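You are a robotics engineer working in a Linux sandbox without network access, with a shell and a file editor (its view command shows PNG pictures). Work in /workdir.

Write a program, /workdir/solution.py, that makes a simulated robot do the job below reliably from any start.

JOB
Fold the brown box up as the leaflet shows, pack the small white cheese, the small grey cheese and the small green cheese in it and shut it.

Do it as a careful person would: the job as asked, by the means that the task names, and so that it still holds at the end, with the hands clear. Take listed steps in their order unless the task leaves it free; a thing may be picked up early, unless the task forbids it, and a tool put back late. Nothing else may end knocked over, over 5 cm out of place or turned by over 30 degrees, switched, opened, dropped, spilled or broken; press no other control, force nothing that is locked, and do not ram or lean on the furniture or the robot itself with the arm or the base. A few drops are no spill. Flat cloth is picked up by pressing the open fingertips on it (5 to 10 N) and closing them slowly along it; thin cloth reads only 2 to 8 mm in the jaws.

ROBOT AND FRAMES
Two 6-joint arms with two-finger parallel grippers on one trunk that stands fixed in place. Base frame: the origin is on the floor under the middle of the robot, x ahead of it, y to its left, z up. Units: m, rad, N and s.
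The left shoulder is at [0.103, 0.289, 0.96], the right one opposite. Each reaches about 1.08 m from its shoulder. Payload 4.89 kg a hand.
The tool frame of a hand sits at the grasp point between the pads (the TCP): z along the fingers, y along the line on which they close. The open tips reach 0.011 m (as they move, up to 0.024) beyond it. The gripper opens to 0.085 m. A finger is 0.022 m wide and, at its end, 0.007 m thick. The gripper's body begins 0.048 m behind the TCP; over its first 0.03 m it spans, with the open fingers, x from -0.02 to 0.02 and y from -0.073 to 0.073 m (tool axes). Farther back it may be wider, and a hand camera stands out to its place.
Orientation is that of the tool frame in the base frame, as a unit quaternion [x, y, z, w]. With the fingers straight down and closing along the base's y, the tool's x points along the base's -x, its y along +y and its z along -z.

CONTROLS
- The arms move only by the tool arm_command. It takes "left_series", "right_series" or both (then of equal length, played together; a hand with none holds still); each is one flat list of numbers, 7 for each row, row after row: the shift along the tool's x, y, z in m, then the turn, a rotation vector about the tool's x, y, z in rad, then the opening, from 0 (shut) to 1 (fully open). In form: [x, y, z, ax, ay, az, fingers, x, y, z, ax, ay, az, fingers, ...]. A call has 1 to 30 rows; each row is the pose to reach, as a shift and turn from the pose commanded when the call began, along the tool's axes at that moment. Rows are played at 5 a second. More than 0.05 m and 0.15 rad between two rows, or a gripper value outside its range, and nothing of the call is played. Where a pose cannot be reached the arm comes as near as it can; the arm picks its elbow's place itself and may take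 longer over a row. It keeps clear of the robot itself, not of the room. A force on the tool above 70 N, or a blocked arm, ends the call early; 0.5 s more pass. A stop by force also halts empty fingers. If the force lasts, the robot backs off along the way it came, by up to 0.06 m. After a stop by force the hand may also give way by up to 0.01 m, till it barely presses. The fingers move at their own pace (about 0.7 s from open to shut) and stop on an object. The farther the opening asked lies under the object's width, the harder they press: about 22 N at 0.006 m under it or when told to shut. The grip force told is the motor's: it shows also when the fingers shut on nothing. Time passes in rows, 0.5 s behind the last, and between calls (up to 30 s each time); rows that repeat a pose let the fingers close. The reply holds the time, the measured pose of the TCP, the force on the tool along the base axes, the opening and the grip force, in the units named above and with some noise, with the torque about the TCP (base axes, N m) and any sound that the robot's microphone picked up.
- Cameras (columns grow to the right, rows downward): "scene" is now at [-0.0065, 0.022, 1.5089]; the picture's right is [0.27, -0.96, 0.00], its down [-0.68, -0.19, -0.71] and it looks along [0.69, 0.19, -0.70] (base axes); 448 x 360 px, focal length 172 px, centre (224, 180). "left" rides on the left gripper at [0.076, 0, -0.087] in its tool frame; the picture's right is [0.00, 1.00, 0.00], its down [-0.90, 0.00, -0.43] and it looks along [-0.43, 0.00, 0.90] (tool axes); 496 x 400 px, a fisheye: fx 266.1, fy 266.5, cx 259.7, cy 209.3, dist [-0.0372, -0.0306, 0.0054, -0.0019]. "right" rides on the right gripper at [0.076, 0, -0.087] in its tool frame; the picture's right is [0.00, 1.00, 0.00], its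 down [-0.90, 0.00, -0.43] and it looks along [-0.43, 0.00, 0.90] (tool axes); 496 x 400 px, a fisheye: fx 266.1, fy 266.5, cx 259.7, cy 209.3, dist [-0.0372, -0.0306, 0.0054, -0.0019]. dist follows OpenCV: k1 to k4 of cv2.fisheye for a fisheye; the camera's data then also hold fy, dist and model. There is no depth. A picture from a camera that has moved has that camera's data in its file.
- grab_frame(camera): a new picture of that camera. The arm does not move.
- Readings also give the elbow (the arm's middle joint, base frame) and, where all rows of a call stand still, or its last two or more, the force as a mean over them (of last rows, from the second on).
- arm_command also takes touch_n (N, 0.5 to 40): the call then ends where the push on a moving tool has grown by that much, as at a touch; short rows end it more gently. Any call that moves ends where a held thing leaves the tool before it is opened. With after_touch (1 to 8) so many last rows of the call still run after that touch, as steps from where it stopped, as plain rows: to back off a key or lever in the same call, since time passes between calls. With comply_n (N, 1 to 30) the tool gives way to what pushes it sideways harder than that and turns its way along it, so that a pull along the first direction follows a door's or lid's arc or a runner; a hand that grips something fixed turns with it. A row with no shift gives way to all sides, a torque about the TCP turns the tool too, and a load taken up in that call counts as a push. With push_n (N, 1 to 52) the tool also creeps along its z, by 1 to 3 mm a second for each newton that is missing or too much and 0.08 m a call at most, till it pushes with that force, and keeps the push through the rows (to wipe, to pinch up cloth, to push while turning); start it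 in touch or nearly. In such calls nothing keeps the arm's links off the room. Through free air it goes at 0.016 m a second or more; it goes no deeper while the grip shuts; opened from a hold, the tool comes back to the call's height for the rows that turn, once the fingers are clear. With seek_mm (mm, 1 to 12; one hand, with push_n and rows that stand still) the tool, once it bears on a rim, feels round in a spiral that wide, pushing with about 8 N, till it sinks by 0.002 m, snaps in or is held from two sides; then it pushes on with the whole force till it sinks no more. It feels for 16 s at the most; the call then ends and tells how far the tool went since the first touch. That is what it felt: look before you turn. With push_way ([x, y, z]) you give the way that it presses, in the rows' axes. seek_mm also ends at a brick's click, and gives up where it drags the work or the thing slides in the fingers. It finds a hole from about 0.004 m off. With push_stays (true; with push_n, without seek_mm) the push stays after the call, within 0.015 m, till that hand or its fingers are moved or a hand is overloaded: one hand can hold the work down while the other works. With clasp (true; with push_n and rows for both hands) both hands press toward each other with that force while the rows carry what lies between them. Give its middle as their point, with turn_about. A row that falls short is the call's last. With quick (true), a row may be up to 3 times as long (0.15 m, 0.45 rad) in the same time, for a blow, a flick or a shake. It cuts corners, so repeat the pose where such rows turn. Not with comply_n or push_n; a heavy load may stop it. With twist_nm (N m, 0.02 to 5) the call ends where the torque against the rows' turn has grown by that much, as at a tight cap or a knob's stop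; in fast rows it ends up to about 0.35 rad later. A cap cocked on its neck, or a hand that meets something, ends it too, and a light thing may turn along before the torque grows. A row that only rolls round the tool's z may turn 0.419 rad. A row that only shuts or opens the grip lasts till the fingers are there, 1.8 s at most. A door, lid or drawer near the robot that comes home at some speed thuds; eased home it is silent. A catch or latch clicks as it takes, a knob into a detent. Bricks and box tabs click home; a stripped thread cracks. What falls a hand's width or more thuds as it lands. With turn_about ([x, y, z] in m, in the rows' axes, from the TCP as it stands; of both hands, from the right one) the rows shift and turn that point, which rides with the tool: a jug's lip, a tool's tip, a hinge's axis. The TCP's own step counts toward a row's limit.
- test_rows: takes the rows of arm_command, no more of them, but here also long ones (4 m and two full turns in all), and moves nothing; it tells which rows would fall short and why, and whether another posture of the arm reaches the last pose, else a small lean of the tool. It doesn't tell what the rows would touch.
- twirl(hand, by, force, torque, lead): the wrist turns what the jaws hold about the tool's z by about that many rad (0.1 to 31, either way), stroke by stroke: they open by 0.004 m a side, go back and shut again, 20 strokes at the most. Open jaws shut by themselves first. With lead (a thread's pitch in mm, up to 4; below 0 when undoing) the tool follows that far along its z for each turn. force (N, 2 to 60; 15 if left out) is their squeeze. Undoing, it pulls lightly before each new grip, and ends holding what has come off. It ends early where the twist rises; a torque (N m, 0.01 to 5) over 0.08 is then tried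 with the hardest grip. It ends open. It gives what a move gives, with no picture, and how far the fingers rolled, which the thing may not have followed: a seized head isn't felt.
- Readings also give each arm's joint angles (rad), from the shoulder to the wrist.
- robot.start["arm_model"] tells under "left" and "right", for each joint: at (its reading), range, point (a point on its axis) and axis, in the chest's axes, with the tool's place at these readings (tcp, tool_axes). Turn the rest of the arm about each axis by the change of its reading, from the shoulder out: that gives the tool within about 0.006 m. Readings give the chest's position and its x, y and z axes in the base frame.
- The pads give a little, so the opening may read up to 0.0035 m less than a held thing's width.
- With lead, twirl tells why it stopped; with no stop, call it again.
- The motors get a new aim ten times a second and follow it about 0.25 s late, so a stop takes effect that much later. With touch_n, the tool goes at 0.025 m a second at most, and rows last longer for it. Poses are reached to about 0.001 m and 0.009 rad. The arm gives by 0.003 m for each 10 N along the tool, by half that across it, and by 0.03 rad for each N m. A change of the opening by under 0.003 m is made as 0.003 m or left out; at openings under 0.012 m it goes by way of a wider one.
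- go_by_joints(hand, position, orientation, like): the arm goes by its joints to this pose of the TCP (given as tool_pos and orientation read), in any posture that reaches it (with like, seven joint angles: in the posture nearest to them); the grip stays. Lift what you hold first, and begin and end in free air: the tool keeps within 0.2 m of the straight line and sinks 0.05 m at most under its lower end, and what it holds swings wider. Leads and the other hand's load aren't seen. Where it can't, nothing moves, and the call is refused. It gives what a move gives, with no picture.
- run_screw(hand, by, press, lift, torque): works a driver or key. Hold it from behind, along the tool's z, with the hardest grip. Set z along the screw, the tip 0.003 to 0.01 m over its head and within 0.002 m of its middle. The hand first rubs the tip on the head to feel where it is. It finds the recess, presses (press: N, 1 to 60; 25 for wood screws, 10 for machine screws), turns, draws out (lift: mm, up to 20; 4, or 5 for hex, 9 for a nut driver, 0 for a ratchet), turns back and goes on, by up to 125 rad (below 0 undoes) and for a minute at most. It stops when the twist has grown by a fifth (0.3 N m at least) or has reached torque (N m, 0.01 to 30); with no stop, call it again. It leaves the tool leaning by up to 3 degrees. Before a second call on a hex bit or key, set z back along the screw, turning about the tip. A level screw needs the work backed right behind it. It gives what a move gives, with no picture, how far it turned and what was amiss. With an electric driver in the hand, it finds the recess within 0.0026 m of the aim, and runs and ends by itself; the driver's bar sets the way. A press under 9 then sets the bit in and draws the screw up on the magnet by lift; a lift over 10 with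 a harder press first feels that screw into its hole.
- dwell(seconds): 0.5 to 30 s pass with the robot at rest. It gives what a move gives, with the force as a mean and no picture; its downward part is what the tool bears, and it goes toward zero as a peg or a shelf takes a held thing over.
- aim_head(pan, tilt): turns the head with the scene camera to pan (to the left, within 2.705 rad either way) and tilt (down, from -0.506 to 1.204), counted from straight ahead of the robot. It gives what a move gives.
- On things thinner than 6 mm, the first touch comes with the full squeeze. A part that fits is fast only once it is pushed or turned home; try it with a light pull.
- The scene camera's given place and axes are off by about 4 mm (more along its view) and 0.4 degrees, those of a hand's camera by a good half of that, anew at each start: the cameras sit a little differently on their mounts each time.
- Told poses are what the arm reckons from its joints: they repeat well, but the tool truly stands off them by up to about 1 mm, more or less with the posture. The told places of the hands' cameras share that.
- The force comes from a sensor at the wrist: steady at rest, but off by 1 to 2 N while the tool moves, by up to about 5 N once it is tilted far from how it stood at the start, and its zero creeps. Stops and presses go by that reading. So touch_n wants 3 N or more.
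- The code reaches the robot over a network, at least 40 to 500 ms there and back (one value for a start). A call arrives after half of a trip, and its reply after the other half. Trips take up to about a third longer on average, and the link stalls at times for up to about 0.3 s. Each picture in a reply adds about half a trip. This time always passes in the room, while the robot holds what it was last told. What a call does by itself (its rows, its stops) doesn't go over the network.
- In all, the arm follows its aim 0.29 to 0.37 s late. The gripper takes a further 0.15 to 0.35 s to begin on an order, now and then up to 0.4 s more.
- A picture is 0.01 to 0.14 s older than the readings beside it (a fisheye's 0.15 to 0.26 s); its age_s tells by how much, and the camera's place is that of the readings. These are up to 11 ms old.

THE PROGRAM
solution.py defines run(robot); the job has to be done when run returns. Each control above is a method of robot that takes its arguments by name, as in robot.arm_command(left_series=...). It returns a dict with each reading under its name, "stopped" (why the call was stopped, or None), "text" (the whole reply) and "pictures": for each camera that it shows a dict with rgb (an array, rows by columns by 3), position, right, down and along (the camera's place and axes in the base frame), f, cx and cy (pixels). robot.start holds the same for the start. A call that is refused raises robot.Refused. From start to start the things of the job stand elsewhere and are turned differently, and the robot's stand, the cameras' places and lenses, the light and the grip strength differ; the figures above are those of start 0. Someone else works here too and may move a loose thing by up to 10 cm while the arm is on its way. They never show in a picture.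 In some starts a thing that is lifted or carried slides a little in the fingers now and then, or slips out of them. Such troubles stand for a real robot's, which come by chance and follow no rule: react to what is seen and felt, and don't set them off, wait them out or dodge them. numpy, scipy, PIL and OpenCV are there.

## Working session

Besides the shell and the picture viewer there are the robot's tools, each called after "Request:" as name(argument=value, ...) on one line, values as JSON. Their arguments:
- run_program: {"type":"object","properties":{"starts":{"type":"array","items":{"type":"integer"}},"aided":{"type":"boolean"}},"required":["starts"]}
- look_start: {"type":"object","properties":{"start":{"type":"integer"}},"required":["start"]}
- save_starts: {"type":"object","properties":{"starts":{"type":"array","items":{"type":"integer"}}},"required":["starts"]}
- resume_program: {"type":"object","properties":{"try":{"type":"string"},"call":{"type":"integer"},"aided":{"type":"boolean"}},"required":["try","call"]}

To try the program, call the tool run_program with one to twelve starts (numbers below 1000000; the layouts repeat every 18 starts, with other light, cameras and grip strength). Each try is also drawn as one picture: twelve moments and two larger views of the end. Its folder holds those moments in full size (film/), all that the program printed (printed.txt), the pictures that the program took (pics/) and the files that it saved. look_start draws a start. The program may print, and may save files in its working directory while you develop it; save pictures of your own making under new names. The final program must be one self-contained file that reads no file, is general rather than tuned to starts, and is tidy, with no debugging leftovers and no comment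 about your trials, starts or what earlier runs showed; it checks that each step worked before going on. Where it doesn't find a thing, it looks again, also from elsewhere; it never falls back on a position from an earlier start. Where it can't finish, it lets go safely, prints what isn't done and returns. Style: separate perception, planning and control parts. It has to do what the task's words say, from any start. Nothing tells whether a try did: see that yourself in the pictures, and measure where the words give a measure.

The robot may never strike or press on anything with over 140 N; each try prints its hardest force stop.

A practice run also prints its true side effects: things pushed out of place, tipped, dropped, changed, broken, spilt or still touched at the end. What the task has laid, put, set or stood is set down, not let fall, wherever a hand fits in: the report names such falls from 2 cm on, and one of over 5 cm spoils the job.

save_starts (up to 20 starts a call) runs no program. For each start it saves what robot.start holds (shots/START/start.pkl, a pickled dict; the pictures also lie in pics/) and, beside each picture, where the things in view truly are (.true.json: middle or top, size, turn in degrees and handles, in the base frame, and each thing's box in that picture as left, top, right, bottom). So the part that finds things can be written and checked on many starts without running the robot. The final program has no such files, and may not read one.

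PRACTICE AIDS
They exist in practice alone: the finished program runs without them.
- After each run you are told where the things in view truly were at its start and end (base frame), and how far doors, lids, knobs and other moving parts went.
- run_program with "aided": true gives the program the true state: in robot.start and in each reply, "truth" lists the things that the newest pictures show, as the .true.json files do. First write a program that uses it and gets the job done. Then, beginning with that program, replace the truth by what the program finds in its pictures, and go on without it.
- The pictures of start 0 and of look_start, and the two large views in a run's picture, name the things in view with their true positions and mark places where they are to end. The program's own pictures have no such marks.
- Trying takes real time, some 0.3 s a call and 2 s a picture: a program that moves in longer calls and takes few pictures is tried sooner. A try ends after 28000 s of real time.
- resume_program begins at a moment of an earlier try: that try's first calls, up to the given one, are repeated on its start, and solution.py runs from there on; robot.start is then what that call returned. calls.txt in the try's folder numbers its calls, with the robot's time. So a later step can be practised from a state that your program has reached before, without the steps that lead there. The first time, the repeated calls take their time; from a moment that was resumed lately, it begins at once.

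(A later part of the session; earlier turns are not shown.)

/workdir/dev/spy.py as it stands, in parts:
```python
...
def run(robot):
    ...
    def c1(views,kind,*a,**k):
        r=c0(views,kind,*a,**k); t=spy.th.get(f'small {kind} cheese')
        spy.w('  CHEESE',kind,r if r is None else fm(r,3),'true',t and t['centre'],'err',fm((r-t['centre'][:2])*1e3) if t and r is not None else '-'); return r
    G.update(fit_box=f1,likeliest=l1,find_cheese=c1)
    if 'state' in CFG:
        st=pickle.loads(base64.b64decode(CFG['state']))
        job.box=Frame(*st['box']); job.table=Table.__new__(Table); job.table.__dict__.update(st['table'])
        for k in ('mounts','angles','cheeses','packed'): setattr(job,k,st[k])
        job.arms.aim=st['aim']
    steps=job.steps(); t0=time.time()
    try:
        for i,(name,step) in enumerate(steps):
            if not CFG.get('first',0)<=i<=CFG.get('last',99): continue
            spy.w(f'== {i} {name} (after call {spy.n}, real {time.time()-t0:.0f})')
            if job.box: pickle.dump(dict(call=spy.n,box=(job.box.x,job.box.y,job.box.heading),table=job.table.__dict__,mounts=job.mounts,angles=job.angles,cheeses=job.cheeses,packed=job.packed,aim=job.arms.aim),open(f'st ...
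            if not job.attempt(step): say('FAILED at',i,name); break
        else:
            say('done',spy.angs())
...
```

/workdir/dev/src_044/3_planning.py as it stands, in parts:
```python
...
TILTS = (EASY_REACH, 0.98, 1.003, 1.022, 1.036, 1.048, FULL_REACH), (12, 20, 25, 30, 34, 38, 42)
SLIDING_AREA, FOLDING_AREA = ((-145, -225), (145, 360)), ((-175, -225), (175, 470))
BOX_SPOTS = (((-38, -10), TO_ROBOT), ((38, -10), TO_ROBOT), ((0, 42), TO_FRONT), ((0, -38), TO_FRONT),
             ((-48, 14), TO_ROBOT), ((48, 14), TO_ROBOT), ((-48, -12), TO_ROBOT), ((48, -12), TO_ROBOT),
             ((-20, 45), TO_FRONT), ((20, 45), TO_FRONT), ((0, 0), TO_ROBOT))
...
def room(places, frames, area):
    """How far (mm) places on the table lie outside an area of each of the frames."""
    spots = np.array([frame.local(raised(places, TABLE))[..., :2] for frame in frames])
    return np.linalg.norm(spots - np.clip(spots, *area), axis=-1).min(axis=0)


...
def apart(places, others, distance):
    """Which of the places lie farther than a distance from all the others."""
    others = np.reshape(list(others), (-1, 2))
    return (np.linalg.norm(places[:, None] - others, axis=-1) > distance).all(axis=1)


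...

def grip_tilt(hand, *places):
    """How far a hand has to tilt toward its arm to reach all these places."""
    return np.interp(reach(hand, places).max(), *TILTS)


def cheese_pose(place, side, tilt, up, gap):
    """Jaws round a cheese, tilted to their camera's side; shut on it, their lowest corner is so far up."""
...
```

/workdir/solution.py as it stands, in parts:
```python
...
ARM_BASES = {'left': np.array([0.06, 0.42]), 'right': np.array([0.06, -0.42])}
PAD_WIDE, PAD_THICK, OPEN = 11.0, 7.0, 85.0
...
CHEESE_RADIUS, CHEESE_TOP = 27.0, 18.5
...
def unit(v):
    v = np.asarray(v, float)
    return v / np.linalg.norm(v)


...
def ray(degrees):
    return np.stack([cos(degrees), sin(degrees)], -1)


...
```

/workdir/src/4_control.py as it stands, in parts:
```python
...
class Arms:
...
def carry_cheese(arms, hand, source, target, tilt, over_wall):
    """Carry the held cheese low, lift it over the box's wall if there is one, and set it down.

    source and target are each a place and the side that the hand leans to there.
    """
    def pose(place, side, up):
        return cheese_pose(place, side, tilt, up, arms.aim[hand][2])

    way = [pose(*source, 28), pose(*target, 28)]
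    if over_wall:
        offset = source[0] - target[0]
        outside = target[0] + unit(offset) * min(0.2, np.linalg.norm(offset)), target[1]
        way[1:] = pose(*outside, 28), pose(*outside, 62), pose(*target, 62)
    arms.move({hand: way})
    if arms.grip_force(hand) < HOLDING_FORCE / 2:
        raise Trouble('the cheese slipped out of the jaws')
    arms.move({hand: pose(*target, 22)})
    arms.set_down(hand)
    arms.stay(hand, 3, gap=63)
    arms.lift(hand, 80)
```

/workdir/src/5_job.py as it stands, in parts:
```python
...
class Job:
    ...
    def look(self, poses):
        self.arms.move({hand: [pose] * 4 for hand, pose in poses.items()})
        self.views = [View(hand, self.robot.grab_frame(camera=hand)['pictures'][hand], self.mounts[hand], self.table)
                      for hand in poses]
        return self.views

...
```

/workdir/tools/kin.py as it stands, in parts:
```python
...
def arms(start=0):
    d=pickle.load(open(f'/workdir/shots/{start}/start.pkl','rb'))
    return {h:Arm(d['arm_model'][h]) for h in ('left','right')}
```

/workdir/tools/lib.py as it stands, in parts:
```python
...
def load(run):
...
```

```bash
cd /workdir && sed -n 191,266p runs/049_start55/log.txt | sed -E 's/\| (Rs|Ls|Rfe|fw|bw|Rbe|Lbe|Lfe|Rw|Lw|wt|iw|flap|lid)=.*//' | cut -c1-170; echo; sed -n 236,290p runs/049_start57/log.txt | sed -E 's/\| (Rs|Ls|Rfe|fw|bw|Rbe|Lbe|Lfe|Rw|Lw|wt|iw|flap|lid)=.*//'| cut -c1-170
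```

```text
== 8 pack the cheeses (after call 190, real 712)
#191 393.3 pick_cheese:1200 |R(222.8 332.5 238.4) F(0 0 -1) g85/0.1 
#192 396.3 pick_cheese:1203 |L(74.8 -418.2 100.2) F(0 -0 -0) g85/0.1 
  CHEESE white (0.672 0.326) true [0.675, 0.325, 0.749] err (-2.8 1.3)
#194 398.4 grip_cheese:1064 |L(77.3 -419.5 30.7) F(0 -1 -1) g76/0.0 
#195 399.9 grip_cheese:1065 touch_n=4 |L(77.4 -419.7 12.6) F(0 -1 -1) g76/0.0 
#196 401.6 grip_cheese:1068 |L(76.2 -419.6 7.5) F(0 -1 -1) g57/0.0 
#197 403.4 grip_cheese:1069 |L(76.1 -419.6 6.5) F(0 -1 -1) g52/1.5 
#198 405.0 grip_cheese:1068 |L(76.3 -419.6 7.5) F(0 -0 -1) g57/0.1 
#199 407.0 grip_cheese:1069 |L(76.1 -419.6 6.5) F(0 -0 -1) g52/4.9 
#200 408.6 carry_cheese:1088 |L(40.1 -291.6 29.7) F(0 -1 -0) g50/0.2 
    >> stopped in row 5 (left hand): the held thing left the tool; the commanded pose is now the measured one
#201 412.1 carry_cheese:1088 |L(-39.2 -11.0 63.8) F(0 -1 -1) g50/0.0 
!! Setback: the cheese slipped out of the jaws.
#202 414.3 withdraw:819 |L(-23.0 -9.6 172.4) F(1 -1 -1) g50/0.1 
#203 416.2 withdraw:819 |R(222.6 331.3 240.2) F(0 -1 -0) g85/0.2 
#204 418.1 locate_box:1186 |L(20.4 -120.3 213.9) F(-0 -1 -0) g85/0.1 
  FIT False before B(0.4 -0.3) 0.3 after B(0.8 -0.4) 0.3 
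  CHEESE white None true [0.689, 0.26, 0.749] err -
#206 421.1 find_cheeses:1169 |L(88.8 -292.7 238.4) F(0 -1 -1) g85/0.1 |R(77.9 107.5 239.0) F(1 0 -0) g85/0.0 
  CHEESE white (0.688 0.260) true [0.689, 0.26, 0.749] err (-1.3 -0.1)
#209 424.0 pick_cheese:1200 |R(222.1 330.4 239.1) F(0 -0 -1) g85/0.2 
#210 426.1 pick_cheese:1203 |L(62.6 -352.8 98.7) F(-0 -1 -2) g85/0.1 
  CHEESE white (0.686 0.261) true [0.689, 0.26, 0.749] err (-2.8 1.4)
#212 428.2 grip_cheese:1064 |L(63.2 -354.6 28.6) F(-0 -1 0) g76/0.0 
#213 429.8 grip_cheese:1065 touch_n=4 |L(63.0 -354.5 10.7) F(0 -1 -1) g76/0.0 
#214 431.7 grip_cheese:1068 |L(62.0 -354.2 5.5) F(-0 -1 -1) g57/0.1 
#215 433.5 grip_cheese:1069 |L(61.8 -354.2 4.7) F(-0 -1 -1) g52/2.2 
#216 436.5 carry_cheese:1088 |L(-38.7 -9.7 63.5) F(1 -1 -1) g51/0.0 
!! Setback: the cheese slipped out of the jaws.
#217 437.9 withdraw:819 |L(-22.5 -10.4 172.3) F(-0 -0 -1) g51/0.1 
#218 438.9 withdraw:819 |R(222.9 330.7 240.4) F(0 -0 -0) g85/0.2 
#219 440.9 locate_box:1186 |L(20.0 -119.8 214.8) F(-0 -0 -1) g85/0.0 
  FIT False before B(0.8 -0.4) 0.3 after B(0.8 -0.2) 0.4 
  CHEESE white None true [0.731, 0.101, 0.749] err -
#221 443.8 find_cheeses:1169 |L(87.6 -292.1 239.7) F(0 -1 -0) g85/0.1 |R(78.5 107.8 238.4) F(1 -0 0) g85/0.1 
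  CHEESE white (0.728 0.103) true [0.731, 0.101, 0.749] err (-2.7 2.0)
#224 446.8 pick_cheese:1200 |R(223.1 331.4 239.7) F(1 -1 0) g85/0.0 
#225 449.2 pick_cheese:1203 |L(17.4 -197.7 99.7) F(0 -1 -1) g85/0.2 
  CHEESE white (0.728 0.103) true [0.731, 0.101, 0.749] err (-2.8 2.0)
#227 451.2 grip_cheese:1064 |L(16.7 -197.4 30.8) F(1 -1 -1) g76/0.1 
#228 452.8 grip_cheese:1065 touch_n=4 |L(16.6 -197.3 11.7) F(-0 -1 -1) g76/0.1 
#229 454.5 grip_cheese:1068 |L(15.5 -196.8 6.5) F(0 -1 -1) g57/0.0 
#230 456.1 grip_cheese:1069 |L(15.3 -196.7 5.3) F(-0 -1 -1) g51/0.1 
#231 457.7 grip_cheese:1068 |L(15.5 -196.8 6.5) F(-0 -1 -1) g57/0.1 
#232 459.5 grip_cheese:1069 |L(15.3 -196.7 5.2) F(0 -1 -1) g50/0.0 
#233 461.3 grip_cheese:1068 |L(15.5 -196.8 6.5) F(0 -1 -1) g57/0.2 
#234 462.9 grip_cheese:1069 |L(15.2 -196.7 5.0) F(0 -1 -0) g49/0.1 
#235 464.7 grip_cheese:1068 |L(15.5 -196.8 6.5) F(0 -1 -1) g57/0.2 
#236 466.5 grip_cheese:1069 |L(15.2 -196.7 4.8) F(0 -1 -1) g48/0.0 
!! Setback: the jaws missed the white cheese.
#237 467.9 withdraw:819 |L(30.9 -203.2 113.2) F(0 -1 -1) g48/0.1 
#238 468.8 withdraw:819 |R(221.7 330.9 239.8) F(1 -1 -0) g85/0.0 
#239 471.0 locate_box:1186 |L(19.7 -119.6 214.7) F(-1 -0 -1) g85/0.0 
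  FIT False before B(0.8 -0.2) 0.4 after B(0.6 -0.4) 0.3 
  CHEESE white None true [0.716, 0.028, 0.749] err -
#241 473.9 find_cheeses:1169 |L(86.2 -292.3 240.3) F(1 -1 -1) g85/0.2 |R(77.6 107.9 242.1) F(1 -0 -0) g85/0.0 
  CHEESE white (0.713 0.030) true [0.716, 0.028, 0.749] err (-2.9 2.0)
#244 477.1 pick_cheese:1200 |R(223.2 331.4 240.3) F(1 -0 0) g85/0.0 
#245 479.7 pick_cheese:1203 |L(30.7 -124.1 99.0) F(1 -1 -1) g85/0.1 
  CHEESE white (0.713 0.029) true [0.716, 0.028, 0.749] err (-2.7 1.3)
#247 481.8 grip_cheese:1064 |L(29.2 -123.5 30.3) F(0 -1 -2) g76/0.0 
#248 483.4 grip_cheese:1065 touch_n=4 |L(29.3 -123.5 11.7) F(0 -0 -0) g76/0.1 
#249 485.3 grip_cheese:1068 |L(28.3 -123.0 6.6) F(0 -1 -1) g57/0.0 
#250 486.9 grip_cheese:1069 |L(28.1 -122.9 5.5) F(0 -0 -0) g52/1.0 
#251 488.5 grip_cheese:1068 |L(28.3 -123.0 6.5) F(0 -0 -1) g57/0.0 
#252 490.1 grip_cheese:1069 |L(28.2 -122.9 5.5) F(0 -0 -1) g52/4.9 
#253 492.9 carry_cheese:1088 |L(-39.3 -10.0 64.0) F(-0 -1 -1) g52/5.4 
#254 493.8 carry_cheese:1091 |L(-39.4 -9.9 24.1) F(-0 -0 -1) g52/4.9 
#255 495.6 set_down:804 touch_n=3 |L(-39.9 -9.9 8.2) F(0 -1 -1) g52/5.2 
#256 497.5 carry_cheese:1093 |L(-39.4 -9.9 10.7) F(0 -0 -1) g64/0.1 
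#257 498.7 carry_cheese:1094 |L(-38.7 -10.4 90.3) F(-0 -1 -2) g64/0.0 
#258 500.9 locate_box:1186 |L(19.1 -120.5 215.8) F(1 -1 -0) g85/0.0 
  FIT False before B(1.5 6.3) 1.3 after B(0.9 -0.1) -0.1 
  CHEESE white (0.780 -0.086) true [0.782, -0.086, 0.752] err (-1.8 0.3)
#260 502.2 pick_cheese:1200 |R(230.2 319.4 240.2) F(1 -0 -1) g85/0.1 

#234 512.6 pick_cheese:1200 |R(224.9 326.1 238.8) F(-0 0 1) g85/0.1 
#235 515.1 pick_cheese:1203 |L(-87.6 -264.1 100.3) F(-0 0 -0) g85/0.2 
  CHEESE grey (0.824 0.170) true [0.825, 0.169, 0.749] err (-0.7 0.5)
#237 517.6 grip_cheese:1064 |L(-88.5 -263.8 30.5) F(-0 1 -0) g76/0.2 
#238 519.4 grip_cheese:1065 touch_n=4 |L(-88.7 -263.6 12.7) F(-0 1 0) g76/0.1 
#239 521.3 grip_cheese:1068 |L(-89.7 -263.3 7.4) F(-1 1 0) g57/0.1 
#240 523.3 grip_cheese:1069 |L(-89.9 -263.2 6.4) F(-1 0 0) g52/1.4 
#241 525.3 grip_cheese:1068 |L(-89.8 -263.2 7.3) F(-0 1 -0) g57/0.0 
#242 527.2 grip_cheese:1069 |L(-90.0 -263.2 6.3) F(-1 0 0) g52/3.5 
#243 530.2 carry_cheese:1088 |L(37.0 -9.4 64.2) F(-0 0 -1) g50/0.0 
    >> stopped in row 10 (left hand): the held thing left the tool; the commanded pose is now the measured one
#244 531.4 carry_cheese:1088 |L(36.8 -9.8 64.2) F(-1 0 -0) g50/0.1 
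!! Setback: the cheese slipped out of the jaws.
#245 533.1 withdraw:819 |L(53.2 -10.0 172.5) F(-0 0 -1) g50/0.1 
#246 534.3 withdraw:819 |R(225.4 325.4 240.0) F(-0 -0 1) g85/0.1 
#247 536.6 locate_box:1186 |L(18.9 -119.6 215.5) F(0 0 -0) g85/0.0 
  FIT False before B(0.4 -0.6) -0.1 after B(0.3 -0.6) -0.0 
  CHEESE grey (0.709 -0.066) true [0.709, -0.065, 0.752] err (-0.2 -0.6)
#249 538.2 pick_cheese:1200 |R(225.2 325.9 239.9) F(-1 -0 0) g85/0.1 
#250 541.2 pick_cheese:1203 |L(-180.8 -297.6 100.5) F(0 0 -0) g85/0.0 
  CHEESE green (0.914 0.205) true [0.915, 0.205, 0.749] err (-1.1 -0.3)
#252 543.8 grip_cheese:1064 |L(-180.7 -297.3 31.2) F(-0 0 -0) g76/0.0 
#253 545.5 grip_cheese:1065 touch_n=4 |L(-181.0 -297.3 12.6) F(-0 1 0) g76/0.0 
#254 547.6 grip_cheese:1068 |L(-182.0 -297.1 7.6) F(-0 0 0) g57/0.0 
#255 549.5 grip_cheese:1069 |L(-182.3 -297.1 6.4) F(-0 0 -0) g51/0.0 
#256 551.5 grip_cheese:1068 |L(-182.0 -297.1 7.6) F(-0 0 -0) g57/0.1 
#257 553.5 grip_cheese:1069 |L(-182.3 -297.0 6.3) F(-0 0 -0) g50/0.1 
#258 555.5 grip_cheese:1068 |L(-182.0 -297.1 7.6) F(-0 0 -0) g57/0.0 
#259 557.5 grip_cheese:1069 |L(-182.3 -297.0 6.1) F(-0 0 -0) g49/0.0 
#260 559.5 grip_cheese:1068 |L(-182.0 -297.1 7.6) F(-0 0 -0) g57/0.1 
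#261 561.5 grip_cheese:1069 |L(-182.4 -297.0 6.0) F(-0 0 0) g48/0.0 
!! Setback: the jaws missed the green cheese.
#262 563.0 withdraw:819 |L(-165.8 -301.2 114.1) F(1 0 -1) g48/0.0 
#263 564.2 withdraw:819 |R(225.4 325.9 240.0) F(-0 -0 0) g85/0.0 
#264 567.2 locate_box:1186 |L(19.3 -120.7 215.8) F(0 0 -0) g85/0.1 
  FIT False before B(0.3 -0.6) -0.0 after B(-0.2 -0.9) -0.0 
  CHEESE green None true [0.886, 0.286, 0.749] err -
#266 570.5 find_cheeses:1169 |L(73.8 -294.9 239.8) F(-0 1 -0) g85/0.1 |R(75.2 105.3 239.8) F(-0 0 1) g85/0.0 
  CHEESE green (0.885 0.286) true [0.886, 0.286, 0.749] err (-0.9 0.2)
#269 573.8 pick_cheese:1200 |R(224.5 325.6 239.8) F(-0 0 0) g85/0.1 
#270 576.8 pick_cheese:1203 |L(-150.1 -380.4 99.2) F(-0 0 -0) g85/0.0 
  CHEESE green (0.885 0.285) true [0.886, 0.286, 0.749] err (-0.7 -0.5)
#272 578.6 grip_cheese:1064 |L(-151.5 -379.4 30.7) F(-0 0 0) g76/0.0 
#273 580.4 grip_cheese:1065 touch_n=4 |L(-151.4 -379.5 11.9) F(-0 1 -0) g76/0.0 
#274 582.4 grip_cheese:1068 |L(-152.4 -379.3 6.7) F(-0 1 -0) g57/0.0 
#275 584.4 grip_cheese:1069 |L(-152.7 -379.3 5.9) F(-0 1 0) g52/2.5 
#276 589.1 carry_cheese:1088 |L(-1.0 44.0 66.5) F(0 0 0) g52/2.2 
#277 590.2 carry_cheese:1091 |L(-0.7 43.3 25.8) F(0 0 0) g52/2.2 
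#278 592.2 set_down:804 touch_n=3 |L(-1.1 43.8 8.0) F(-0 0 0) g53/3.1 
#279 594.1 carry_cheese:1093 |L(-1.0 43.3 10.9) F(0 0 0) g63/0.1 
#280 595.6 carry_cheese:1094 |L(-0.8 43.3 91.2) F(-0 0 0) g63/0.1 
#281 600.0 locate_box:1186 |L(19.4 -119.7 215.3) F(0 0 0) g85/0.0 
  FIT False before B(-0.2 -0.9) -0.0 after B(0.3 -0.9) -0.1 
  CHEESE green (0.738 -0.140) true [0.736, -0.137, 0.752] err (1.7 -2.7)
== 9 shut the box (after call 282, real 966)
```

```bash
cd /workdir && sed -n 249,263p runs/049_start55/log.txt | sed -E 's/(Rs|Ls|Rfe|fw|bw|Rbe|Lbe|Lfe|Rw|Lw|wt|iw|flap|lid)=-?[0-9]+ ?//g' | cut -c1-190; cat tools/dry.py | head -120; grep -n "grip_side\|fingers_fit" src/*.py
```

```text
#244 477.1 pick_cheese:1200 |R(223.2 331.4 240.3) F(1 -0 0) g85/0.0 | B(0.6 -0.5) 0.3
#245 479.7 pick_cheese:1203 |L(30.7 -124.1 99.0) F(1 -1 -1) g85/0.1 | B(0.5 -0.3) 0.3
  CHEESE white (0.713 0.029) true [0.716, 0.028, 0.749] err (-2.7 1.3)
#247 481.8 grip_cheese:1064 |L(29.2 -123.5 30.3) F(0 -1 -2) g76/0.0 | B(1.4 6.3) 1.3
#248 483.4 grip_cheese:1065 touch_n=4 |L(29.3 -123.5 11.7) F(0 -0 -0) g76/0.1 | B(1.4 6.3) 1.3
#249 485.3 grip_cheese:1068 |L(28.3 -123.0 6.6) F(0 -1 -1) g57/0.0 | B(1.4 6.3) 1.3
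#250 486.9 grip_cheese:1069 |L(28.1 -122.9 5.5) F(0 -0 -0) g52/1.0 | B(1.4 6.3) 1.3
#251 488.5 grip_cheese:1068 |L(28.3 -123.0 6.5) F(0 -0 -1) g57/0.0 | B(1.4 6.3) 1.3
#252 490.1 grip_cheese:1069 |L(28.2 -122.9 5.5) F(0 -0 -1) g52/4.9 | B(1.4 6.3) 1.3
#253 492.9 carry_cheese:1088 |L(-39.3 -10.0 64.0) F(-0 -1 -1) g52/5.4 | B(1.4 6.3) 1.3
#254 493.8 carry_cheese:1091 |L(-39.4 -9.9 24.1) F(-0 -0 -1) g52/4.9 | B(1.4 6.3) 1.3
#255 495.6 set_down:804 touch_n=3 |L(-39.9 -9.9 8.2) F(0 -1 -1) g52/5.2 | B(1.4 6.3) 1.3
#256 497.5 carry_cheese:1093 |L(-39.4 -9.9 10.7) F(0 -0 -1) g64/0.1 | B(1.4 6.3) 1.3
#257 498.7 carry_cheese:1094 |L(-38.7 -10.4 90.3) F(-0 -1 -2) g64/0.0 | B(1.4 6.3) 1.3
#258 500.9 locate_box:1186 |L(19.1 -120.5 215.8) F(1 -1 -0) g85/0.0 | B(1.5 6.3) 1.3
"""kinematic dry run of solution.py: reach, hand-hand clearance, table clearance"""
import sys,pickle,json,glob,numpy as np
sys.path.insert(0,'/workdir/tools')
from kin import *
import os; LIM=float(os.environ.get("LIM",0.15))
def seg(a,b,r):
    n=max(2,int(np.linalg.norm(b-a)/0.015)+1); return [(*(a+(b-a)*t),r) for t in np.linspace(0,1,n)]
def tipr(gap): return (np.sqrt(57.5**2-(37-(85.4-gap)/2)**2)-33)*1e-3
def spheres(arm,q,gap):
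    p,R,P,A=arm.fk(q); S={}
    lat=P[4]-P[3]; lat/=np.linalg.norm(lat); z=R[:,2]; wc=P[5]-0.1*z
    up=P[2]+lat*0.131
    S['upper']=seg(P[1],up,0.05); S['elbow']=seg(up+lat*0.02,P[2],0.065); S['fore']=seg(P[2],P[3],0.042)
    d=(wc-P[4])/np.linalg.norm(wc-P[4])
    S['w1']=seg(P[3]-lat*0.02,P[4],0.043); S['w2']=seg(P[4]-0.025*d,wc,0.043); S['w3']=seg(wc-0.025*z,P[5],0.043)
    S['palm']=seg(P[5],p-0.085*z,0.04)
    S['cam']=seg(p+R@[0.04,0,-0.115],p+R@[0.082,0,-0.102],0.024)
    t=tipr(gap); g=gap*5e-4; F=[]
    for s in (1,-1):
        for x in (-0.007,0.007):
            F+=seg(p+R@[x,s*(g+0.004),t-0.004],p+R@[x,s*(g+0.004),t-0.035],0.004)
            F+=seg(p+R@[x,s*(g+0.008),t-0.037],p+R@[x,s*(g+0.022),t-0.05],0.009)
            F+=seg(p+R@[x,s*(g+0.022),t-0.05],p+R@[x,s*0.05,-0.08],0.01)
    S['finger']=F
    names=[k for k,v in S.items() for _ in v]
    return np.array([x for v in S.values() for x in v]),names
class Fake:
    class Refused(Exception): pass
    def __init__(s,start=14,box=None,init=None,verbose=True):
        d=pickle.load(open(f'/workdir/shots/{start}/start.pkl','rb')); s.arms=arms(start); s.verbose=verbose
        th={}
        for f in glob.glob(f'/workdir/shots/{start}/pics/*.true.json'):
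            for t in json.load(open(f))['things']:
                if 'moves' not in t: th[t['name']]=t
        if box: th['brown box'].update(centre=[box[0],box[1],0.741],yaw=box[2])
        s.truth=list(th.values()); s.d=d; s.t=0; s.n=0
        s.q={h:a.at.copy() for h,a in s.arms.items()}; s.gap={h:85. for h in s.q}
        s.cmd={h:s.arms[h].fk(s.q[h])[:2] for h in s.q}; s.start=s.reply(); s.worst=[0,1,1]; s.tag=''; s.per={}
    def place(s,folder,call):
        pass
    def reply(s,stopped=None):
        r=dict(s.d); r.update(clock=s.t,stopped=stopped,text='',truth=s.truth)
        for h in s.q:
            p,R=s.cmd[h]
            r[h+'_tool_pos']=list(p); r[h+'_orientation']=list(Rot.from_matrix(R).as_quat()); r[h+'_finger_gap']=s.gap[h]*1e-3; r[h+'_ft_force']=[0,0,0]; r[h+'_finger_force']=6
            r[h+'_joint angles']=[*s.q[h][:2],0,*s.q[h][2:]]
        return r
    def dwell(s,seconds): s.t+=seconds; s.n+=1; return s.reply()
    def aim_head(s,**k): return s.reply()
    def grab_frame(s,camera): s.n+=1; s.t+=0.5; return s.reply()
    def arm_command(s,left_series=None,right_series=None,**kw):
        ser={h:np.reshape(v,(-1,7)) for h,v in (('left',left_series),('right',right_series)) if v is not None}
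        n=len(next(iter(ser.values()))); assert n<=30; c0=dict(s.cmd); s.n+=1; s.t+=n*0.2+0.8
        import inspect; fr=[f for f in inspect.stack(0)[1:] if f.function not in ('move','stay','lift','look','set_down')][0]
        if 'touch_n' in kw and fr.function in ('feel_hinge','hold_down','slide_blank','press_wall_top'):
            ser={h:v*([0.5 if kw['touch_n']>=4 else 0.76]*6+[1]) for h,v in ser.items()}
        we=(0,''); wc=(1,''); wt=(1,''); wl=(9,'')
        for k in range(n):
            for h,v in ser.items():
                p=c0[h][0]+c0[h][1]@v[k,:3]; R=c0[h][1]@Rot.from_rotvec(v[k,3:6]).as_matrix()
                assert np.linalg.norm(p-s.cmd[h][0])<=0.0501 and Rot.from_matrix(R@s.cmd[h][1].T).magnitude()<=0.1501
                s.cmd[h]=(p,R); s.gap[h]=v[k,6]*85; a=s.arms[h]
                s.q[h],e=a.ik(p,R,s.q[h]); we=max(we,(e,h))
                m=np.minimum(s.q[h]-a.rng[:,0],a.rng[:,1]-s.q[h]); wl=min(wl,(m.min(),f'{h[0]}{m.argmin()}'))
            (A,an),(B,bn)=[spheres(s.arms[h],s.q[h],s.gap[h]) for h in ('left','right')]
            D=np.linalg.norm(A[:,None,:3]-B[None,:,:3],axis=2)-A[:,3:]-B[:,3]; i,j=np.unravel_index(D.argmin(),D.shape)
            wc=min(wc,(D.min(),an[i]+'/'+bn[j]))
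            for X,nm,h in ((A,an,'L'),(B,bn,'R')):
                z=np.where((X[:,0]>0.56)&(np.array(nm)!='finger'),X[:,2]-X[:,3]-0.74,1); wt=min(wt,(z.min(),h+nm[z.argmin()]))
        bad=we[0]>3e-4 or wc[0]<0.015 or wt[0]<0.01 or wl[0]<LIM
        s.worst=[max(s.worst[0],we[0]),min(s.worst[1],wc[0]),min(s.worst[2],wt[0])]
        if s.verbose>1 or (bad and s.verbose):
            print(f'#{s.n} {fr.function}:{fr.lineno} ik {we[0]*1e3:.1f}{we[1][:1]} clear {wc[0]*1e3:.0f} {wc[1]} table {wt[0]*1e3:.0f} {wt[1]} limit {wl[0]:.2f} {wl[1]}',file=sys.stderr)
        r=s.reply('as much as was asked' if 'touch_n' in kw and fr.function!='grip_cheese' else None); r['text']='click' if 'push_n' in kw else ''; s.per[fr.function]=s.per.get(fr.function,0)+n*0.2+0.8; return r

EDGES={0:(.624,.549,-.535),1:(.632,.55,-.583),2:(.64,.399,-.749),3:(.582,.501,-.553),4:(.586,.551,-.569),5:(.634,.454,-.747),6:(.58,.452,-.658),7:(.632,.498,-.605),8:(.636,.404,-.704),9:(.586,.502,-.654),10:(.58,.553,-.636),11:(.578,.399,-.655),12:(.588,.403,-.839),13:(.58,.35,-.777),14:(.588,.497,-.688),15:(.578,.4,-.629),16:(.59,.453,-.788),17:(.594,.348,-.833)}
def dry(start,v,steps):
    src=''.join(open(f).read() for f in sorted(glob.glob('/workdir/src/*.py')))
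    src=src.replace('if not clasped','if False').replace("raise Trouble('the inner wall does not roll over')",'pass').replace('@ hinge.out > 3','@ hinge.out > -99')
    g={'__name__':'sol'}; exec(compile(src,'solution.py','exec'),g)
    f=Fake(start,verbose=v); th={t['name']:t for t in f.truth}; b=th['brown box']
    W={'box':g['Frame'](*b['centre'][:2],np.radians(b['yaw']+90)),**{k:np.array(th[f'small {k} cheese']['centre'][:2]) for k in g['CHEESES']}}
    class V:
        def __init__(s,*a): pass
    def tinit(s,views): s.front,s.left,s.right=EDGES[start]
    g['Table'].__init__=tinit
    sb,cc=g['slide_blank'],g['carry_cheese']
    def sb2(a,box,goal): sb(a,box,goal); W['box']=goal
    def cc2(a,hand,so,ta,tilt,h):
        place,target=so[0],ta[0]; cc(a,hand,so,ta,tilt,h); k=min(g['CHEESES'],key=lambda k:np.linalg.norm(W[k]-place)); W[k]=target
        if not h and v>1: print(f'   {hand} {k} {place.round(2)}->{target.round(2)} tilt {tilt:.0f}',file=sys.stderr)
    def lk(views,box,angles,states): return states[0]
    g.update(View=V,search_box=lambda *a:W['box'],fit_box=lambda *a,**k:W['box'],likeliest=lk,find_cheese=lambda v,k,*a:W[k],covered_places=lambda *a:np.zeros((0,2)),slide_blank=sb2,carry_cheese=cc2)
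    job=g['Job'](f)
    if os.environ.get('MISS'):
        gc=g['grip_cheese']; cnt=[0]; g['print']=lambda *a:None
        def grip_cheese(*a):
            cnt[0]+=1; r=gc(*a)
            if cnt[0]%2: a[0].stay(a[1],3,gap=70); return False
            return r
        g['grip_cheese']=grip_cheese
    for name,step in job.steps()[:steps]:
        step()
    print('start',start,'calls',f.n,'time',round(f.t),'worst',np.round(np.array(f.worst)*1e3,1),{k:round(t) for k,t in f.per.items()} if v>1 else '',file=sys.stderr)
if __name__=='__main__':
    for s in (range(18) if sys.argv[1]=='all' else map(int,sys.argv[1].split(','))):
        dry(s,int(sys.argv[2]) if len(sys.argv)>2 else 1,int(sys.argv[3]) if len(sys.argv)>3 else 99)
src/3_planning.py:75:def fingers_fit(place, camera, others):
src/3_planning.py:81:def grip_side(hand, place, others):
src/3_planning.py:85:    return next((side for side in sides if fingers_fit(place, side, others)), sides[0])
src/3_planning.py:106:        if fingers_fit(place, side, packed) and apart(place[None], packed, 0.057):
src/5_job.py:107:        views = self.look({hand: cheese_pose(expected, grip_side(hand, expected, others), tilt, 88, OPEN)})
src/5_job.py:115:        side = grip_side(hand, place, others)
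src/5_job.py:124:        carry_cheese(self.arms, hand, source, (target, grip_side(hand, target, self.cheeses.values())), tilt, False)
```

```bash
cd /workdir && cat src/1_geometry.py; grep -n "def find_cheese" -A62 src/2_perception.py
```

```text
"""Fold a roll-end carton from its flat blank, pack three cheeses in it and shut it.

One hand holds the card down while the other folds. Card springs back, so each crease is bent past its final
angle. The hand cameras find the box anew after every fold and check that the fold has stayed.

Lengths in a Frame are millimetres, in the base frame metres; angles are degrees unless they are headings.
"""
import re

import cv2
import numpy as np
from scipy.optimize import least_squares
from scipy.spatial.transform import Rotation as Rot

# ---------------------------------------------------------------- geometry

TABLE = 0.740
HANDS = ('left', 'right')
ARM_BASES = {'left': np.array([0.06, 0.42]), 'right': np.array([0.06, -0.42])}
PAD_WIDE, PAD_THICK, OPEN = 11.0, 7.0, 85.0
CHEESES = ('white', 'grey', 'green')
CHEESE_RADIUS, CHEESE_TOP = 27.0, 18.5

CARD, SKIN = 3.0, 1.5
SIDE_CREASE, SIDE_EDGE = 86.5, 134.7
FRONT_CREASE, TOP_CREASE, INNER_CREASE, FRONT_END = -81.5, -131.0, -138.0, -187.5
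BACK_CREASE, LID_CREASE, FLAP_CREASE, LID_END = 82.0, 131.0, 283.3, 323.7
WING_CREASE, WING_EDGE = 82.0, 123.4
NEAR, FAR = 1, -1
NAMES = {NEAR: 'near', FAR: 'far'}
TO_ROBOT, TO_LID, TO_FRONT = (1, 0, 0), (0, 1, 0), (0, -1, 0)
UP = np.array([0, 0, 1.0])


class Trouble(Exception):
    """A step did not work."""


def unit(v):
    v = np.asarray(v, float)
    return v / np.linalg.norm(v)


def cos(degrees):
    return np.cos(np.radians(degrees))


def sin(degrees):
    return np.sin(np.radians(degrees))


def ray(degrees):
    return np.stack([cos(degrees), sin(degrees)], -1)


def lean(x=0.0, y=0.0):
    """Direction from the fingertips to a hand that leans so many degrees toward +X and +Y."""
    return unit([sin(x) * cos(y), sin(y) * cos(x), cos(x) * cos(y)])


def tool_axes(z, x):
    z, x = unit(z), np.asarray(x, float)
    x = unit(x - z * (x @ z))
    return np.column_stack([x, np.cross(z, x), z])


def tip_reach(gap):
    """How far the fingertips stand beyond the TCP at this opening."""
    return np.sqrt(57.5 ** 2 - (gap / 2 - 5.7) ** 2) - 33.0


def mesh(reach, pitch):
    """Square grid of (X, Y) round the origin; columns run along X."""
    steps = np.arange(-round(reach / pitch), round(reach / pitch) + 1) * float(pitch)
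    return np.stack(np.meshgrid(steps, steps), -1)


def raised(points, height):
    points = np.asarray(points, float)
    return np.concatenate([points, np.full(points.shape[:-1] + (1,), float(height))], -1)


class Frame:
    """Millimetre frame on the table: Y along the heading (to the lid), X across it (to the robot), Z up."""

    def __init__(self, x, y, heading, mirrored=None):
        self.x, self.y, self.heading = x, y, heading
        self.mirrored = np.sin(heading) > 0 if mirrored is None else mirrored
        self.front, self.rear = HANDS[::-1] if self.mirrored else HANDS
        along = np.array([np.cos(heading), np.sin(heading), 0.0])
        across = np.array([along[1], -along[0], 0.0]) * (-1 if self.mirrored else 1)
        self.axes = np.column_stack([across, along, [0, 0, 1.0]])
        self.origin = np.array([x, y, TABLE])

    def world(self, points):
        return self.origin + np.asarray(points, float) @ self.axes.T * 1e-3

    def local(self, points):
        return (np.asarray(points, float) - self.origin) @ self.axes * 1e3

    def moved(self, X, Y, turn):
        """This frame shifted, and turned from its X toward its Y."""
        x, y, _ = self.world([X, Y, 0])
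        return Frame(x, y, self.heading + np.radians(-turn if self.mirrored else turn), self.mirrored)

    def turn_to(self, other):
        return (other.heading - self.heading + np.pi) % (2 * np.pi) - np.pi

    def pose(self, point, body=(0, 0, 1), camera=TO_ROBOT, gap=0.0, at=(0, 0)):
        """Tool pose (TCP, axes, opening) that puts a spot of the fingertips' plane (at: tool x, y) on a point."""
        axes = tool_axes(-np.asarray(body, float), camera)
        tcp = np.asarray(point, float) - axes @ [at[0], at[1], tip_reach(gap)]
        return self.world(tcp), tool_axes(self.axes @ axes[:, 2], self.axes @ axes[:, 0]), gap


def frame_at(place):
    """Frame at a place on the table with its X straight back toward the robot."""
    return Frame(place[0], place[1], -np.pi / 2)


def blank_panels():
    """Every panel of the flat blank: its parent, a point of its crease, the way out from it, and its outline."""
    def band(*rows):
        return [(s * half, Y) for half, Y in rows for s in (1, -1)]

    panels = {
        'base': (None, (0, 0), (0, 1), band((SIDE_CREASE, FRONT_CREASE), (SIDE_CREASE, BACK_CREASE))),
        'front wall': ('base', (0, FRONT_CREASE), (0, -1), band((86.5, FRONT_CREASE), (86.5, TOP_CREASE))),
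        'wall top': ('front wall', (0, TOP_CREASE), (0, -1), band((84, TOP_CREASE), (84, INNER_CREASE))),
        'inner wall': ('wall top', (0, INNER_CREASE), (0, -1), band((83, INNER_CREASE), (80.5, -185))),
        'back wall': ('base', (0, BACK_CREASE), (0, 1), band((86.5, BACK_CREASE), (86.5, LID_CREASE))),
        'lid': ('back wall', (0, LID_CREASE), (0, 1), band((WING_CREASE, LID_CREASE), (WING_CREASE, FLAP_CREASE))),
        'flap': ('lid', (0, FLAP_CREASE), (0, 1), band((75, FLAP_CREASE), (64, LID_END)))}
    for s, name in NAMES.items():
        def half(*points):
            return [(s * X, Y) for X, Y in points]

        side = f'{name} side'
        panels[side] = ('base', (s * SIDE_CREASE, 0), (s, 0),
                        half((SIDE_CREASE, -79), (SIDE_EDGE, -79), (SIDE_EDGE, 79), (SIDE_CREASE, 79)))
        for end, which, tip in ((-1, 'front', 138), (1, 'back', 133)):
            panels[f'{name} {which} ear'] = (side, (0, end * 79), (0, end), half(
                (88.5, end * 79), (133, end * 79), (133, end * (tip - 18)), (123, end * tip), (88.5, end * tip)))
        panels[f'{name} wing'] = ('lid', (s * WING_CREASE, 0), (s, 0), half(
            (WING_CREASE, 137), (98, 143), (107, 153), (116, 168), (WING_EDGE, 182), (WING_EDGE, 261),
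            (WING_CREASE, 277)))
        panels[f'{name} tab'] = ('inner wall', (0, -185), (0, -1),
                                 half((31, -185), (63, -185), (63, FRONT_END), (31, FRONT_END)))
    return panels


PANELS = blank_panels()


def panel_corners(angles):
    """Corners of both faces of every panel, in the box's frame, with the creases bent by these angles."""
    placed, corners = {None: (np.eye(3), np.zeros(3))}, {}
    for name, (parent, root, out, outline) in PANELS.items():
        turn, shift = placed[parent]
        crease = np.array([*root, SKIN])
        bend = Rot.from_rotvec(np.radians(angles.get(name, 0)) * np.array([out[1], -out[0], 0])).as_matrix()
        placed[name] = turn, shift = turn @ bend, turn @ (crease - bend @ crease) + shift
        corners[name] = np.vstack([raised(outline, 0), raised(outline, CARD)]) @ turn.T + shift
    return corners

248:def find_cheese(views, kind, near, reach, taken, missed=(), doubtful=False):
249-    """Where a cheese lies within reach (mm) of a place, other than at the places taken; None if nowhere.
250-
251-    Sightings count less at places where a cheese was missed before. Unclear ones count only with doubtful.
252-    """
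253-    def count(place, others):
254-        return sum(np.linalg.norm(place - other) < 0.03 for other in others)
255-
256-    table, centres = views[0].table, (near + mesh(reach, 4) * 1e-3).reshape(-1, 2)
257-    centres = centres[table.holds(centres, 0) & (centres[:, 0] < table.front + 0.55)]
258-    found = [(score - 0.4 * count(place, missed), np.linalg.norm(place - view.place[:2]), place)
259-             for view in views for score, place in sightings(view, kind, centres) if not count(place, taken)]
260-    found = [(score - 0.5 * distance, place) for score, distance, place in found
261-             if doubtful or score > CLEAR_SCORES[kind]]
262-    return max(found, key=lambda sighting: sighting[0])[1] if found else None
263-
264-
265-def covered_places(views):
266-    """The places on the table, 10 mm apart, that none of the pictures shows as bare wood."""
267-    table = views[0].table
268-    places = raised(mesh(0.8, 0.01) + (table.front, 0), TABLE)
269-    bare = np.zeros(places.shape[:2], bool)
270-    for view in views:
271-        red, green, blue = np.moveaxis(view.colours(places) - view.wood(), -1, 0)
272-        bare |= (abs(green + 0.1) < 0.4) & (abs(red - blue) < 0.13) & (abs(2 * green - red - blue) < 0.13)
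273-    covered = cv2.morphologyEx((~bare).astype(np.uint8), cv2.MORPH_OPEN, np.ones((3, 3))) > 0
274-    return places[covered & table.holds(places, 20)][:, :2]
275-
276-
```

```bash
cd /workdir && python3 - <<'EOF'
import re
p='src/3_planning.py'; s=open(p).read()
s=s.replace("""SLIDING_AREA, FOLDING_AREA = ((-145, -225), (145, 360)), ((-175, -225), (175, 470))
""","""SLIDING_AREA, FOLDING_AREA = ((-145, -225), (145, 360)), ((-175, -225), (175, 470))
TRAY_AREA = (-88, -83), (88, 84)
""")
old=s[s.index("def fingers_fit"):s.index("def grip_tilt")]
new='''def beside(place, camera, distance):
    """The two places so far from a cheese on the line of the jaws, with the camera on this side."""
    return place + np.outer((-distance, distance), (-camera[1], camera[0]))


def fingers_fit(place, camera, others):
    """Whether open fingers fit round a cheese, clear of the others."""
    return apart(beside(place, camera, 0.04), others, (CHEESE_RADIUS + 9) * 1e-3).all()


def grip_side(hand, place, others, box):
    """The side that the hand leans to at a cheese on the table.

    It is as near toward its arm as keeps the fingers off the other cheeses and the knuckles off the box's walls.
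    """
    def merit(side):
        return fingers_fit(place, side, others), min(room(beside(place, side, 0.07), [box], TRAY_AREA).min(), 15)

    home = np.degrees(np.arctan2(*(ARM_BASES[hand] - place)[::-1]))
    return max(ray(home + np.array([0, 20, -20, 40, -40, 60, -60])), key=merit)


'''
s=s.replace(old,new); open(p,'w').write(s)

p='src/5_job.py'; s=open(p).read()
s=s.replace("""        views = self.look({hand: cheese_pose(expected, grip_side(hand, expected, others), tilt, 88, OPEN)})
""","""        views = self.look({hand: cheese_pose(expected, grip_side(hand, expected, others, self.box), tilt, 88, OPEN)})
""")
s=s.replace("side = grip_side(hand, place, others)\n","side = grip_side(hand, place, others, self.box)\n")
s=s.replace("""        carry_cheese(self.arms, hand, source, (target, grip_side(hand, target, self.cheeses.values())), tilt, False)
""","""        side = grip_side(hand, target, self.cheeses.values(), self.box)
        carry_cheese(self.arms, hand, source, (target, side), tilt, False)
""")
open(p,'w').write(s)

p='src/4_control.py'; s=open(p).read()
s=s.replace("""        outside = target[0] + unit(offset) * min(0.2, np.linalg.norm(offset)), target[1]
        way[1:] = pose(*outside, 28), pose(*outside, 62), pose(*target, 62)
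""","""        outside = (target[0] + 0.2 * unit(offset), target[1]) if np.linalg.norm(offset) > 0.2 else source
        way[1:] = [pose(*outside, up) for up in (28, 62, 62)] + [pose(*target, up) for up in (62, 62, 48)]
""")
open(p,'w').write(s)
EOF
python3 tools/build.py final; awk 'length>120' solution.py; cat tools/build.py; MISS=1 LIM=0.2 timeout 550 python3 tools/dry.py all 1 2>&1 | tail -30
```

```text
1372 lines
"""build.py final | dev [last] [run first]"""
import sys,glob,base64,pickle
src=''.join(open(f).read() for f in sorted(glob.glob('/workdir/src/*.py')))
if sys.argv[1]=='dev':
    cfg={'last':int(sys.argv[2]) if len(sys.argv)>2 else 9}
    if len(sys.argv)>3:
        run=sorted(glob.glob(f'/workdir/runs/{sys.argv[3]}*'))[-1]; b=open(glob.glob(f'{run}/**/state{sys.argv[4]}.pkl',recursive=True)[0],'rb').read()
        cfg.update(first=int(sys.argv[4]),state=base64.b64encode(b).decode(),call=pickle.loads(b)['call']); print('resume',run,'call',cfg['call'])
    src+=open('/workdir/dev/spy.py').read()+f'CFG={cfg!r}\n'
open('/workdir/solution.py','w').write(src); compile(src,'solution.py','exec'); print(src.count('\n'),'lines')
start 0 calls 357 time 606 worst [ 0.1 21.4 39.3] 
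start 1 calls 303 time 533 worst [ 0.1 21.5 39.3] 
start 2 calls 357 time 603 worst [ 0.1 21.5 39.3] 
start 3 calls 357 time 607 worst [ 0.1 21.9 39.3] 
start 4 calls 330 time 567 worst [ 0.1 21.7 39.3] 
start 5 calls 384 time 644 worst [ 0.1 21.5 39.3] 
start 6 calls 330 time 567 worst [ 0.1 21.8 33.8] 
start 7 calls 330 time 565 worst [ 0.1 21.6 39.3] 
start 8 calls 384 time 662 worst [ 0.1 25.2 38.6] 
start 9 calls 330 time 567 worst [ 0.1 21.5 39.3] 
start 10 calls 330 time 571 worst [ 0.1 21.9 39.3] 
start 11 calls 384 time 643 worst [ 0.1 21.9 31.9] 
start 12 calls 357 time 607 worst [ 0.1 21.6 39.3] 
start 13 calls 384 time 638 worst [ 0.1 21.8 39.3] 
start 14 calls 303 time 530 worst [ 0.1 21.5 39.3] 
start 15 calls 357 time 604 worst [ 0.1 21.9 39.3] 
start 16 calls 357 time 605 worst [ 0.1 21.6 39.3] 
start 17 calls 357 time 604 worst [ 0.1 21.6 39.3] 
```

```bash
cd /workdir && python3 - <<'EOF'
import glob,pickle,base64,numpy as np
src=''.join(open(f).read() for f in sorted(glob.glob('src/*.py')))
st=pickle.load(open(glob.glob('runs/049_start55/**/state8.pkl',recursive=True)[0],'rb'))
st['cheeses']['white']=np.array([0.713,0.030])
cfg=dict(last=9,first=8,state=base64.b64encode(pickle.dumps(st)).decode(),call=243)
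src+=open('dev/spy.py').read().replace("        job.arms.aim=st['aim']\n","")+f'CFG={cfg!r}\n'
open('solution.py','w').write(src)
EOF
sed -n 240,246p runs/049_start55/calls.txt | cut -c1-100
```

```text
240 471.2 s grab_frame
241 473.9 s arm_command
242 474.1 s grab_frame
243 474.3 s grab_frame
244 477.1 s arm_command
245 479.7 s arm_command
246 479.9 s grab_frame
```

Request:
resume_program(try="049_start55", call=243, aided=true)

```text
start 55: the program ran to its end; ended at 588 s after 62 calls; force stops 0; side effects: none; picture: runs/050_start55/film.png
truly, at the start (base frame, m): brown box middle [0.817, -0.061, 0.741], turned -175.0 degrees; small white cheese middle [0.675, 0.325, 0.749], turned 68.0 degrees; brown box inside top [0.818, -0.063, 0.743], turned -175.0 degrees; small grey cheese middle [0.921, 0.363, 0.749], turned 90.0 degrees; small green cheese middle [0.927, 0.251, 0.749], turned 88.0 degrees; brown box right back ear middle [0.716, -0.176, 0.741], turned to 0.0 degrees (shut 90.0, open 0.0); brown box right lid wing middle [0.735, -0.279, 0.741], turned to 0.0 degrees (shut 90.0, open 0.0); brown box right side middle [0.707, -0.071, 0.741], turned to 0.0 degrees (shut 90.0, open 0.0); brown box back wall middle [0.827, -0.167, 0.741], turned to -0.0 degrees (shut 90.0, open 0.0); brown box lid middle [0.835, -0.268, 0.741], turned to 0.0 degrees (shut 90.0, open 0.0); brown box lid flap middle [0.844, -0.364, 0.741], turned to 0.0 degrees (shut 90.0, open 0.0); brown box right front ear middle [0.697, 0.036, 0.741], turned to -0.0 degrees (shut 90.0, open 0.0); brown box left lid wing middle [0.936, -0.262, 0.741], turned to 0.0 degrees (shut 90.0, open 0.0); brown box left back ear middle [0.937, -0.157, 0.741],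 turned to 0.0 degrees (shut 90.0, open 0.0); brown box front wall middle [0.808, 0.045, 0.741], turned to -0.0 degrees (shut 90.0, open 0.0); brown box left side middle [0.928, -0.051, 0.741], turned to 0.0 degrees (shut 90.0, open 0.0)
truly, at the end (base frame, m): brown box middle [0.739, -0.093, 0.741], turned 179.0 degrees; brown box wall top middle [0.741, -0.015, 0.791], turned to 88.8 degrees (shut 90.0, open 0.0); brown box lid flap middle [0.741, -0.023, 0.774], turned to 87.9 degrees (shut 90.0, open 0.0); brown box front wall middle [0.741, -0.012, 0.766], turned to 89.4 degrees (shut 90.0, open 0.0); brown box right front ear middle [0.683, -0.014, 0.766], turned to 89.6 degrees (shut 90.0, open 0.0); brown box lid middle [0.739, -0.101, 0.792], turned to 91.5 degrees (shut 90.0, open 0.0); brown box back wall middle [0.737, -0.176, 0.766], turned to 87.3 degrees (shut 90.0, open 0.0); brown box right lid wing middle [0.657, -0.095, 0.773], turned to 88.6 degrees (shut 90.0, open 0.0); brown box right side middle [0.652, -0.091, 0.766], turned to 89.3 degrees (shut 90.0, open 0.0); brown box left side middle [0.826, -0.095, 0.766], turned to 89.3 degrees (shut 90.0, open 0.0)
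truly, parts that move: brown box right back ear turns from 90 (shut) to 0 (open) degrees: 0 at the start, -28.5 to 166.2 on the way, 89.4 at the end; brown box right lid wing turns from 90 (shut) to 0 (open) degrees: 0 at the start, 0 to 154.3 on the way, 88.6 at the end; brown box right side turns from 90 (shut) to 0 (open) degrees: 0 at the start, 0 to 147 on the way, 89.3 at the end; brown box back wall turns from 90 (shut) to 0 (open) degrees: -0 at the start, -1.3 to 90.6 on the way, 87.3 at the end; brown box lid turns from 90 (shut) to 0 (open) degrees: 0 at the start, -0.4 to 91.5 on the way, 91.5 at the end; brown box lid flap turns from 90 (shut) to 0 (open) degrees: 0 at the start, 0 to 101.5 on the way, 87.9 at the end; brown box right front ear turns from 90 (shut) to 0 (open) degrees: -0 at the start, -28.5 to 149 on the way, 89.6 at the end; brown box left lid wing turns from 90 (shut) to 0 (open) degrees: 0 at the start, 0 to 150.7 on the way, 87.7 at the end
done Rs=89 Rfe=90 Lfe=90 Rbe=89 fw=89 wt=89 iw=90 bw=87 lid=92 flap=88 Rw=89
```

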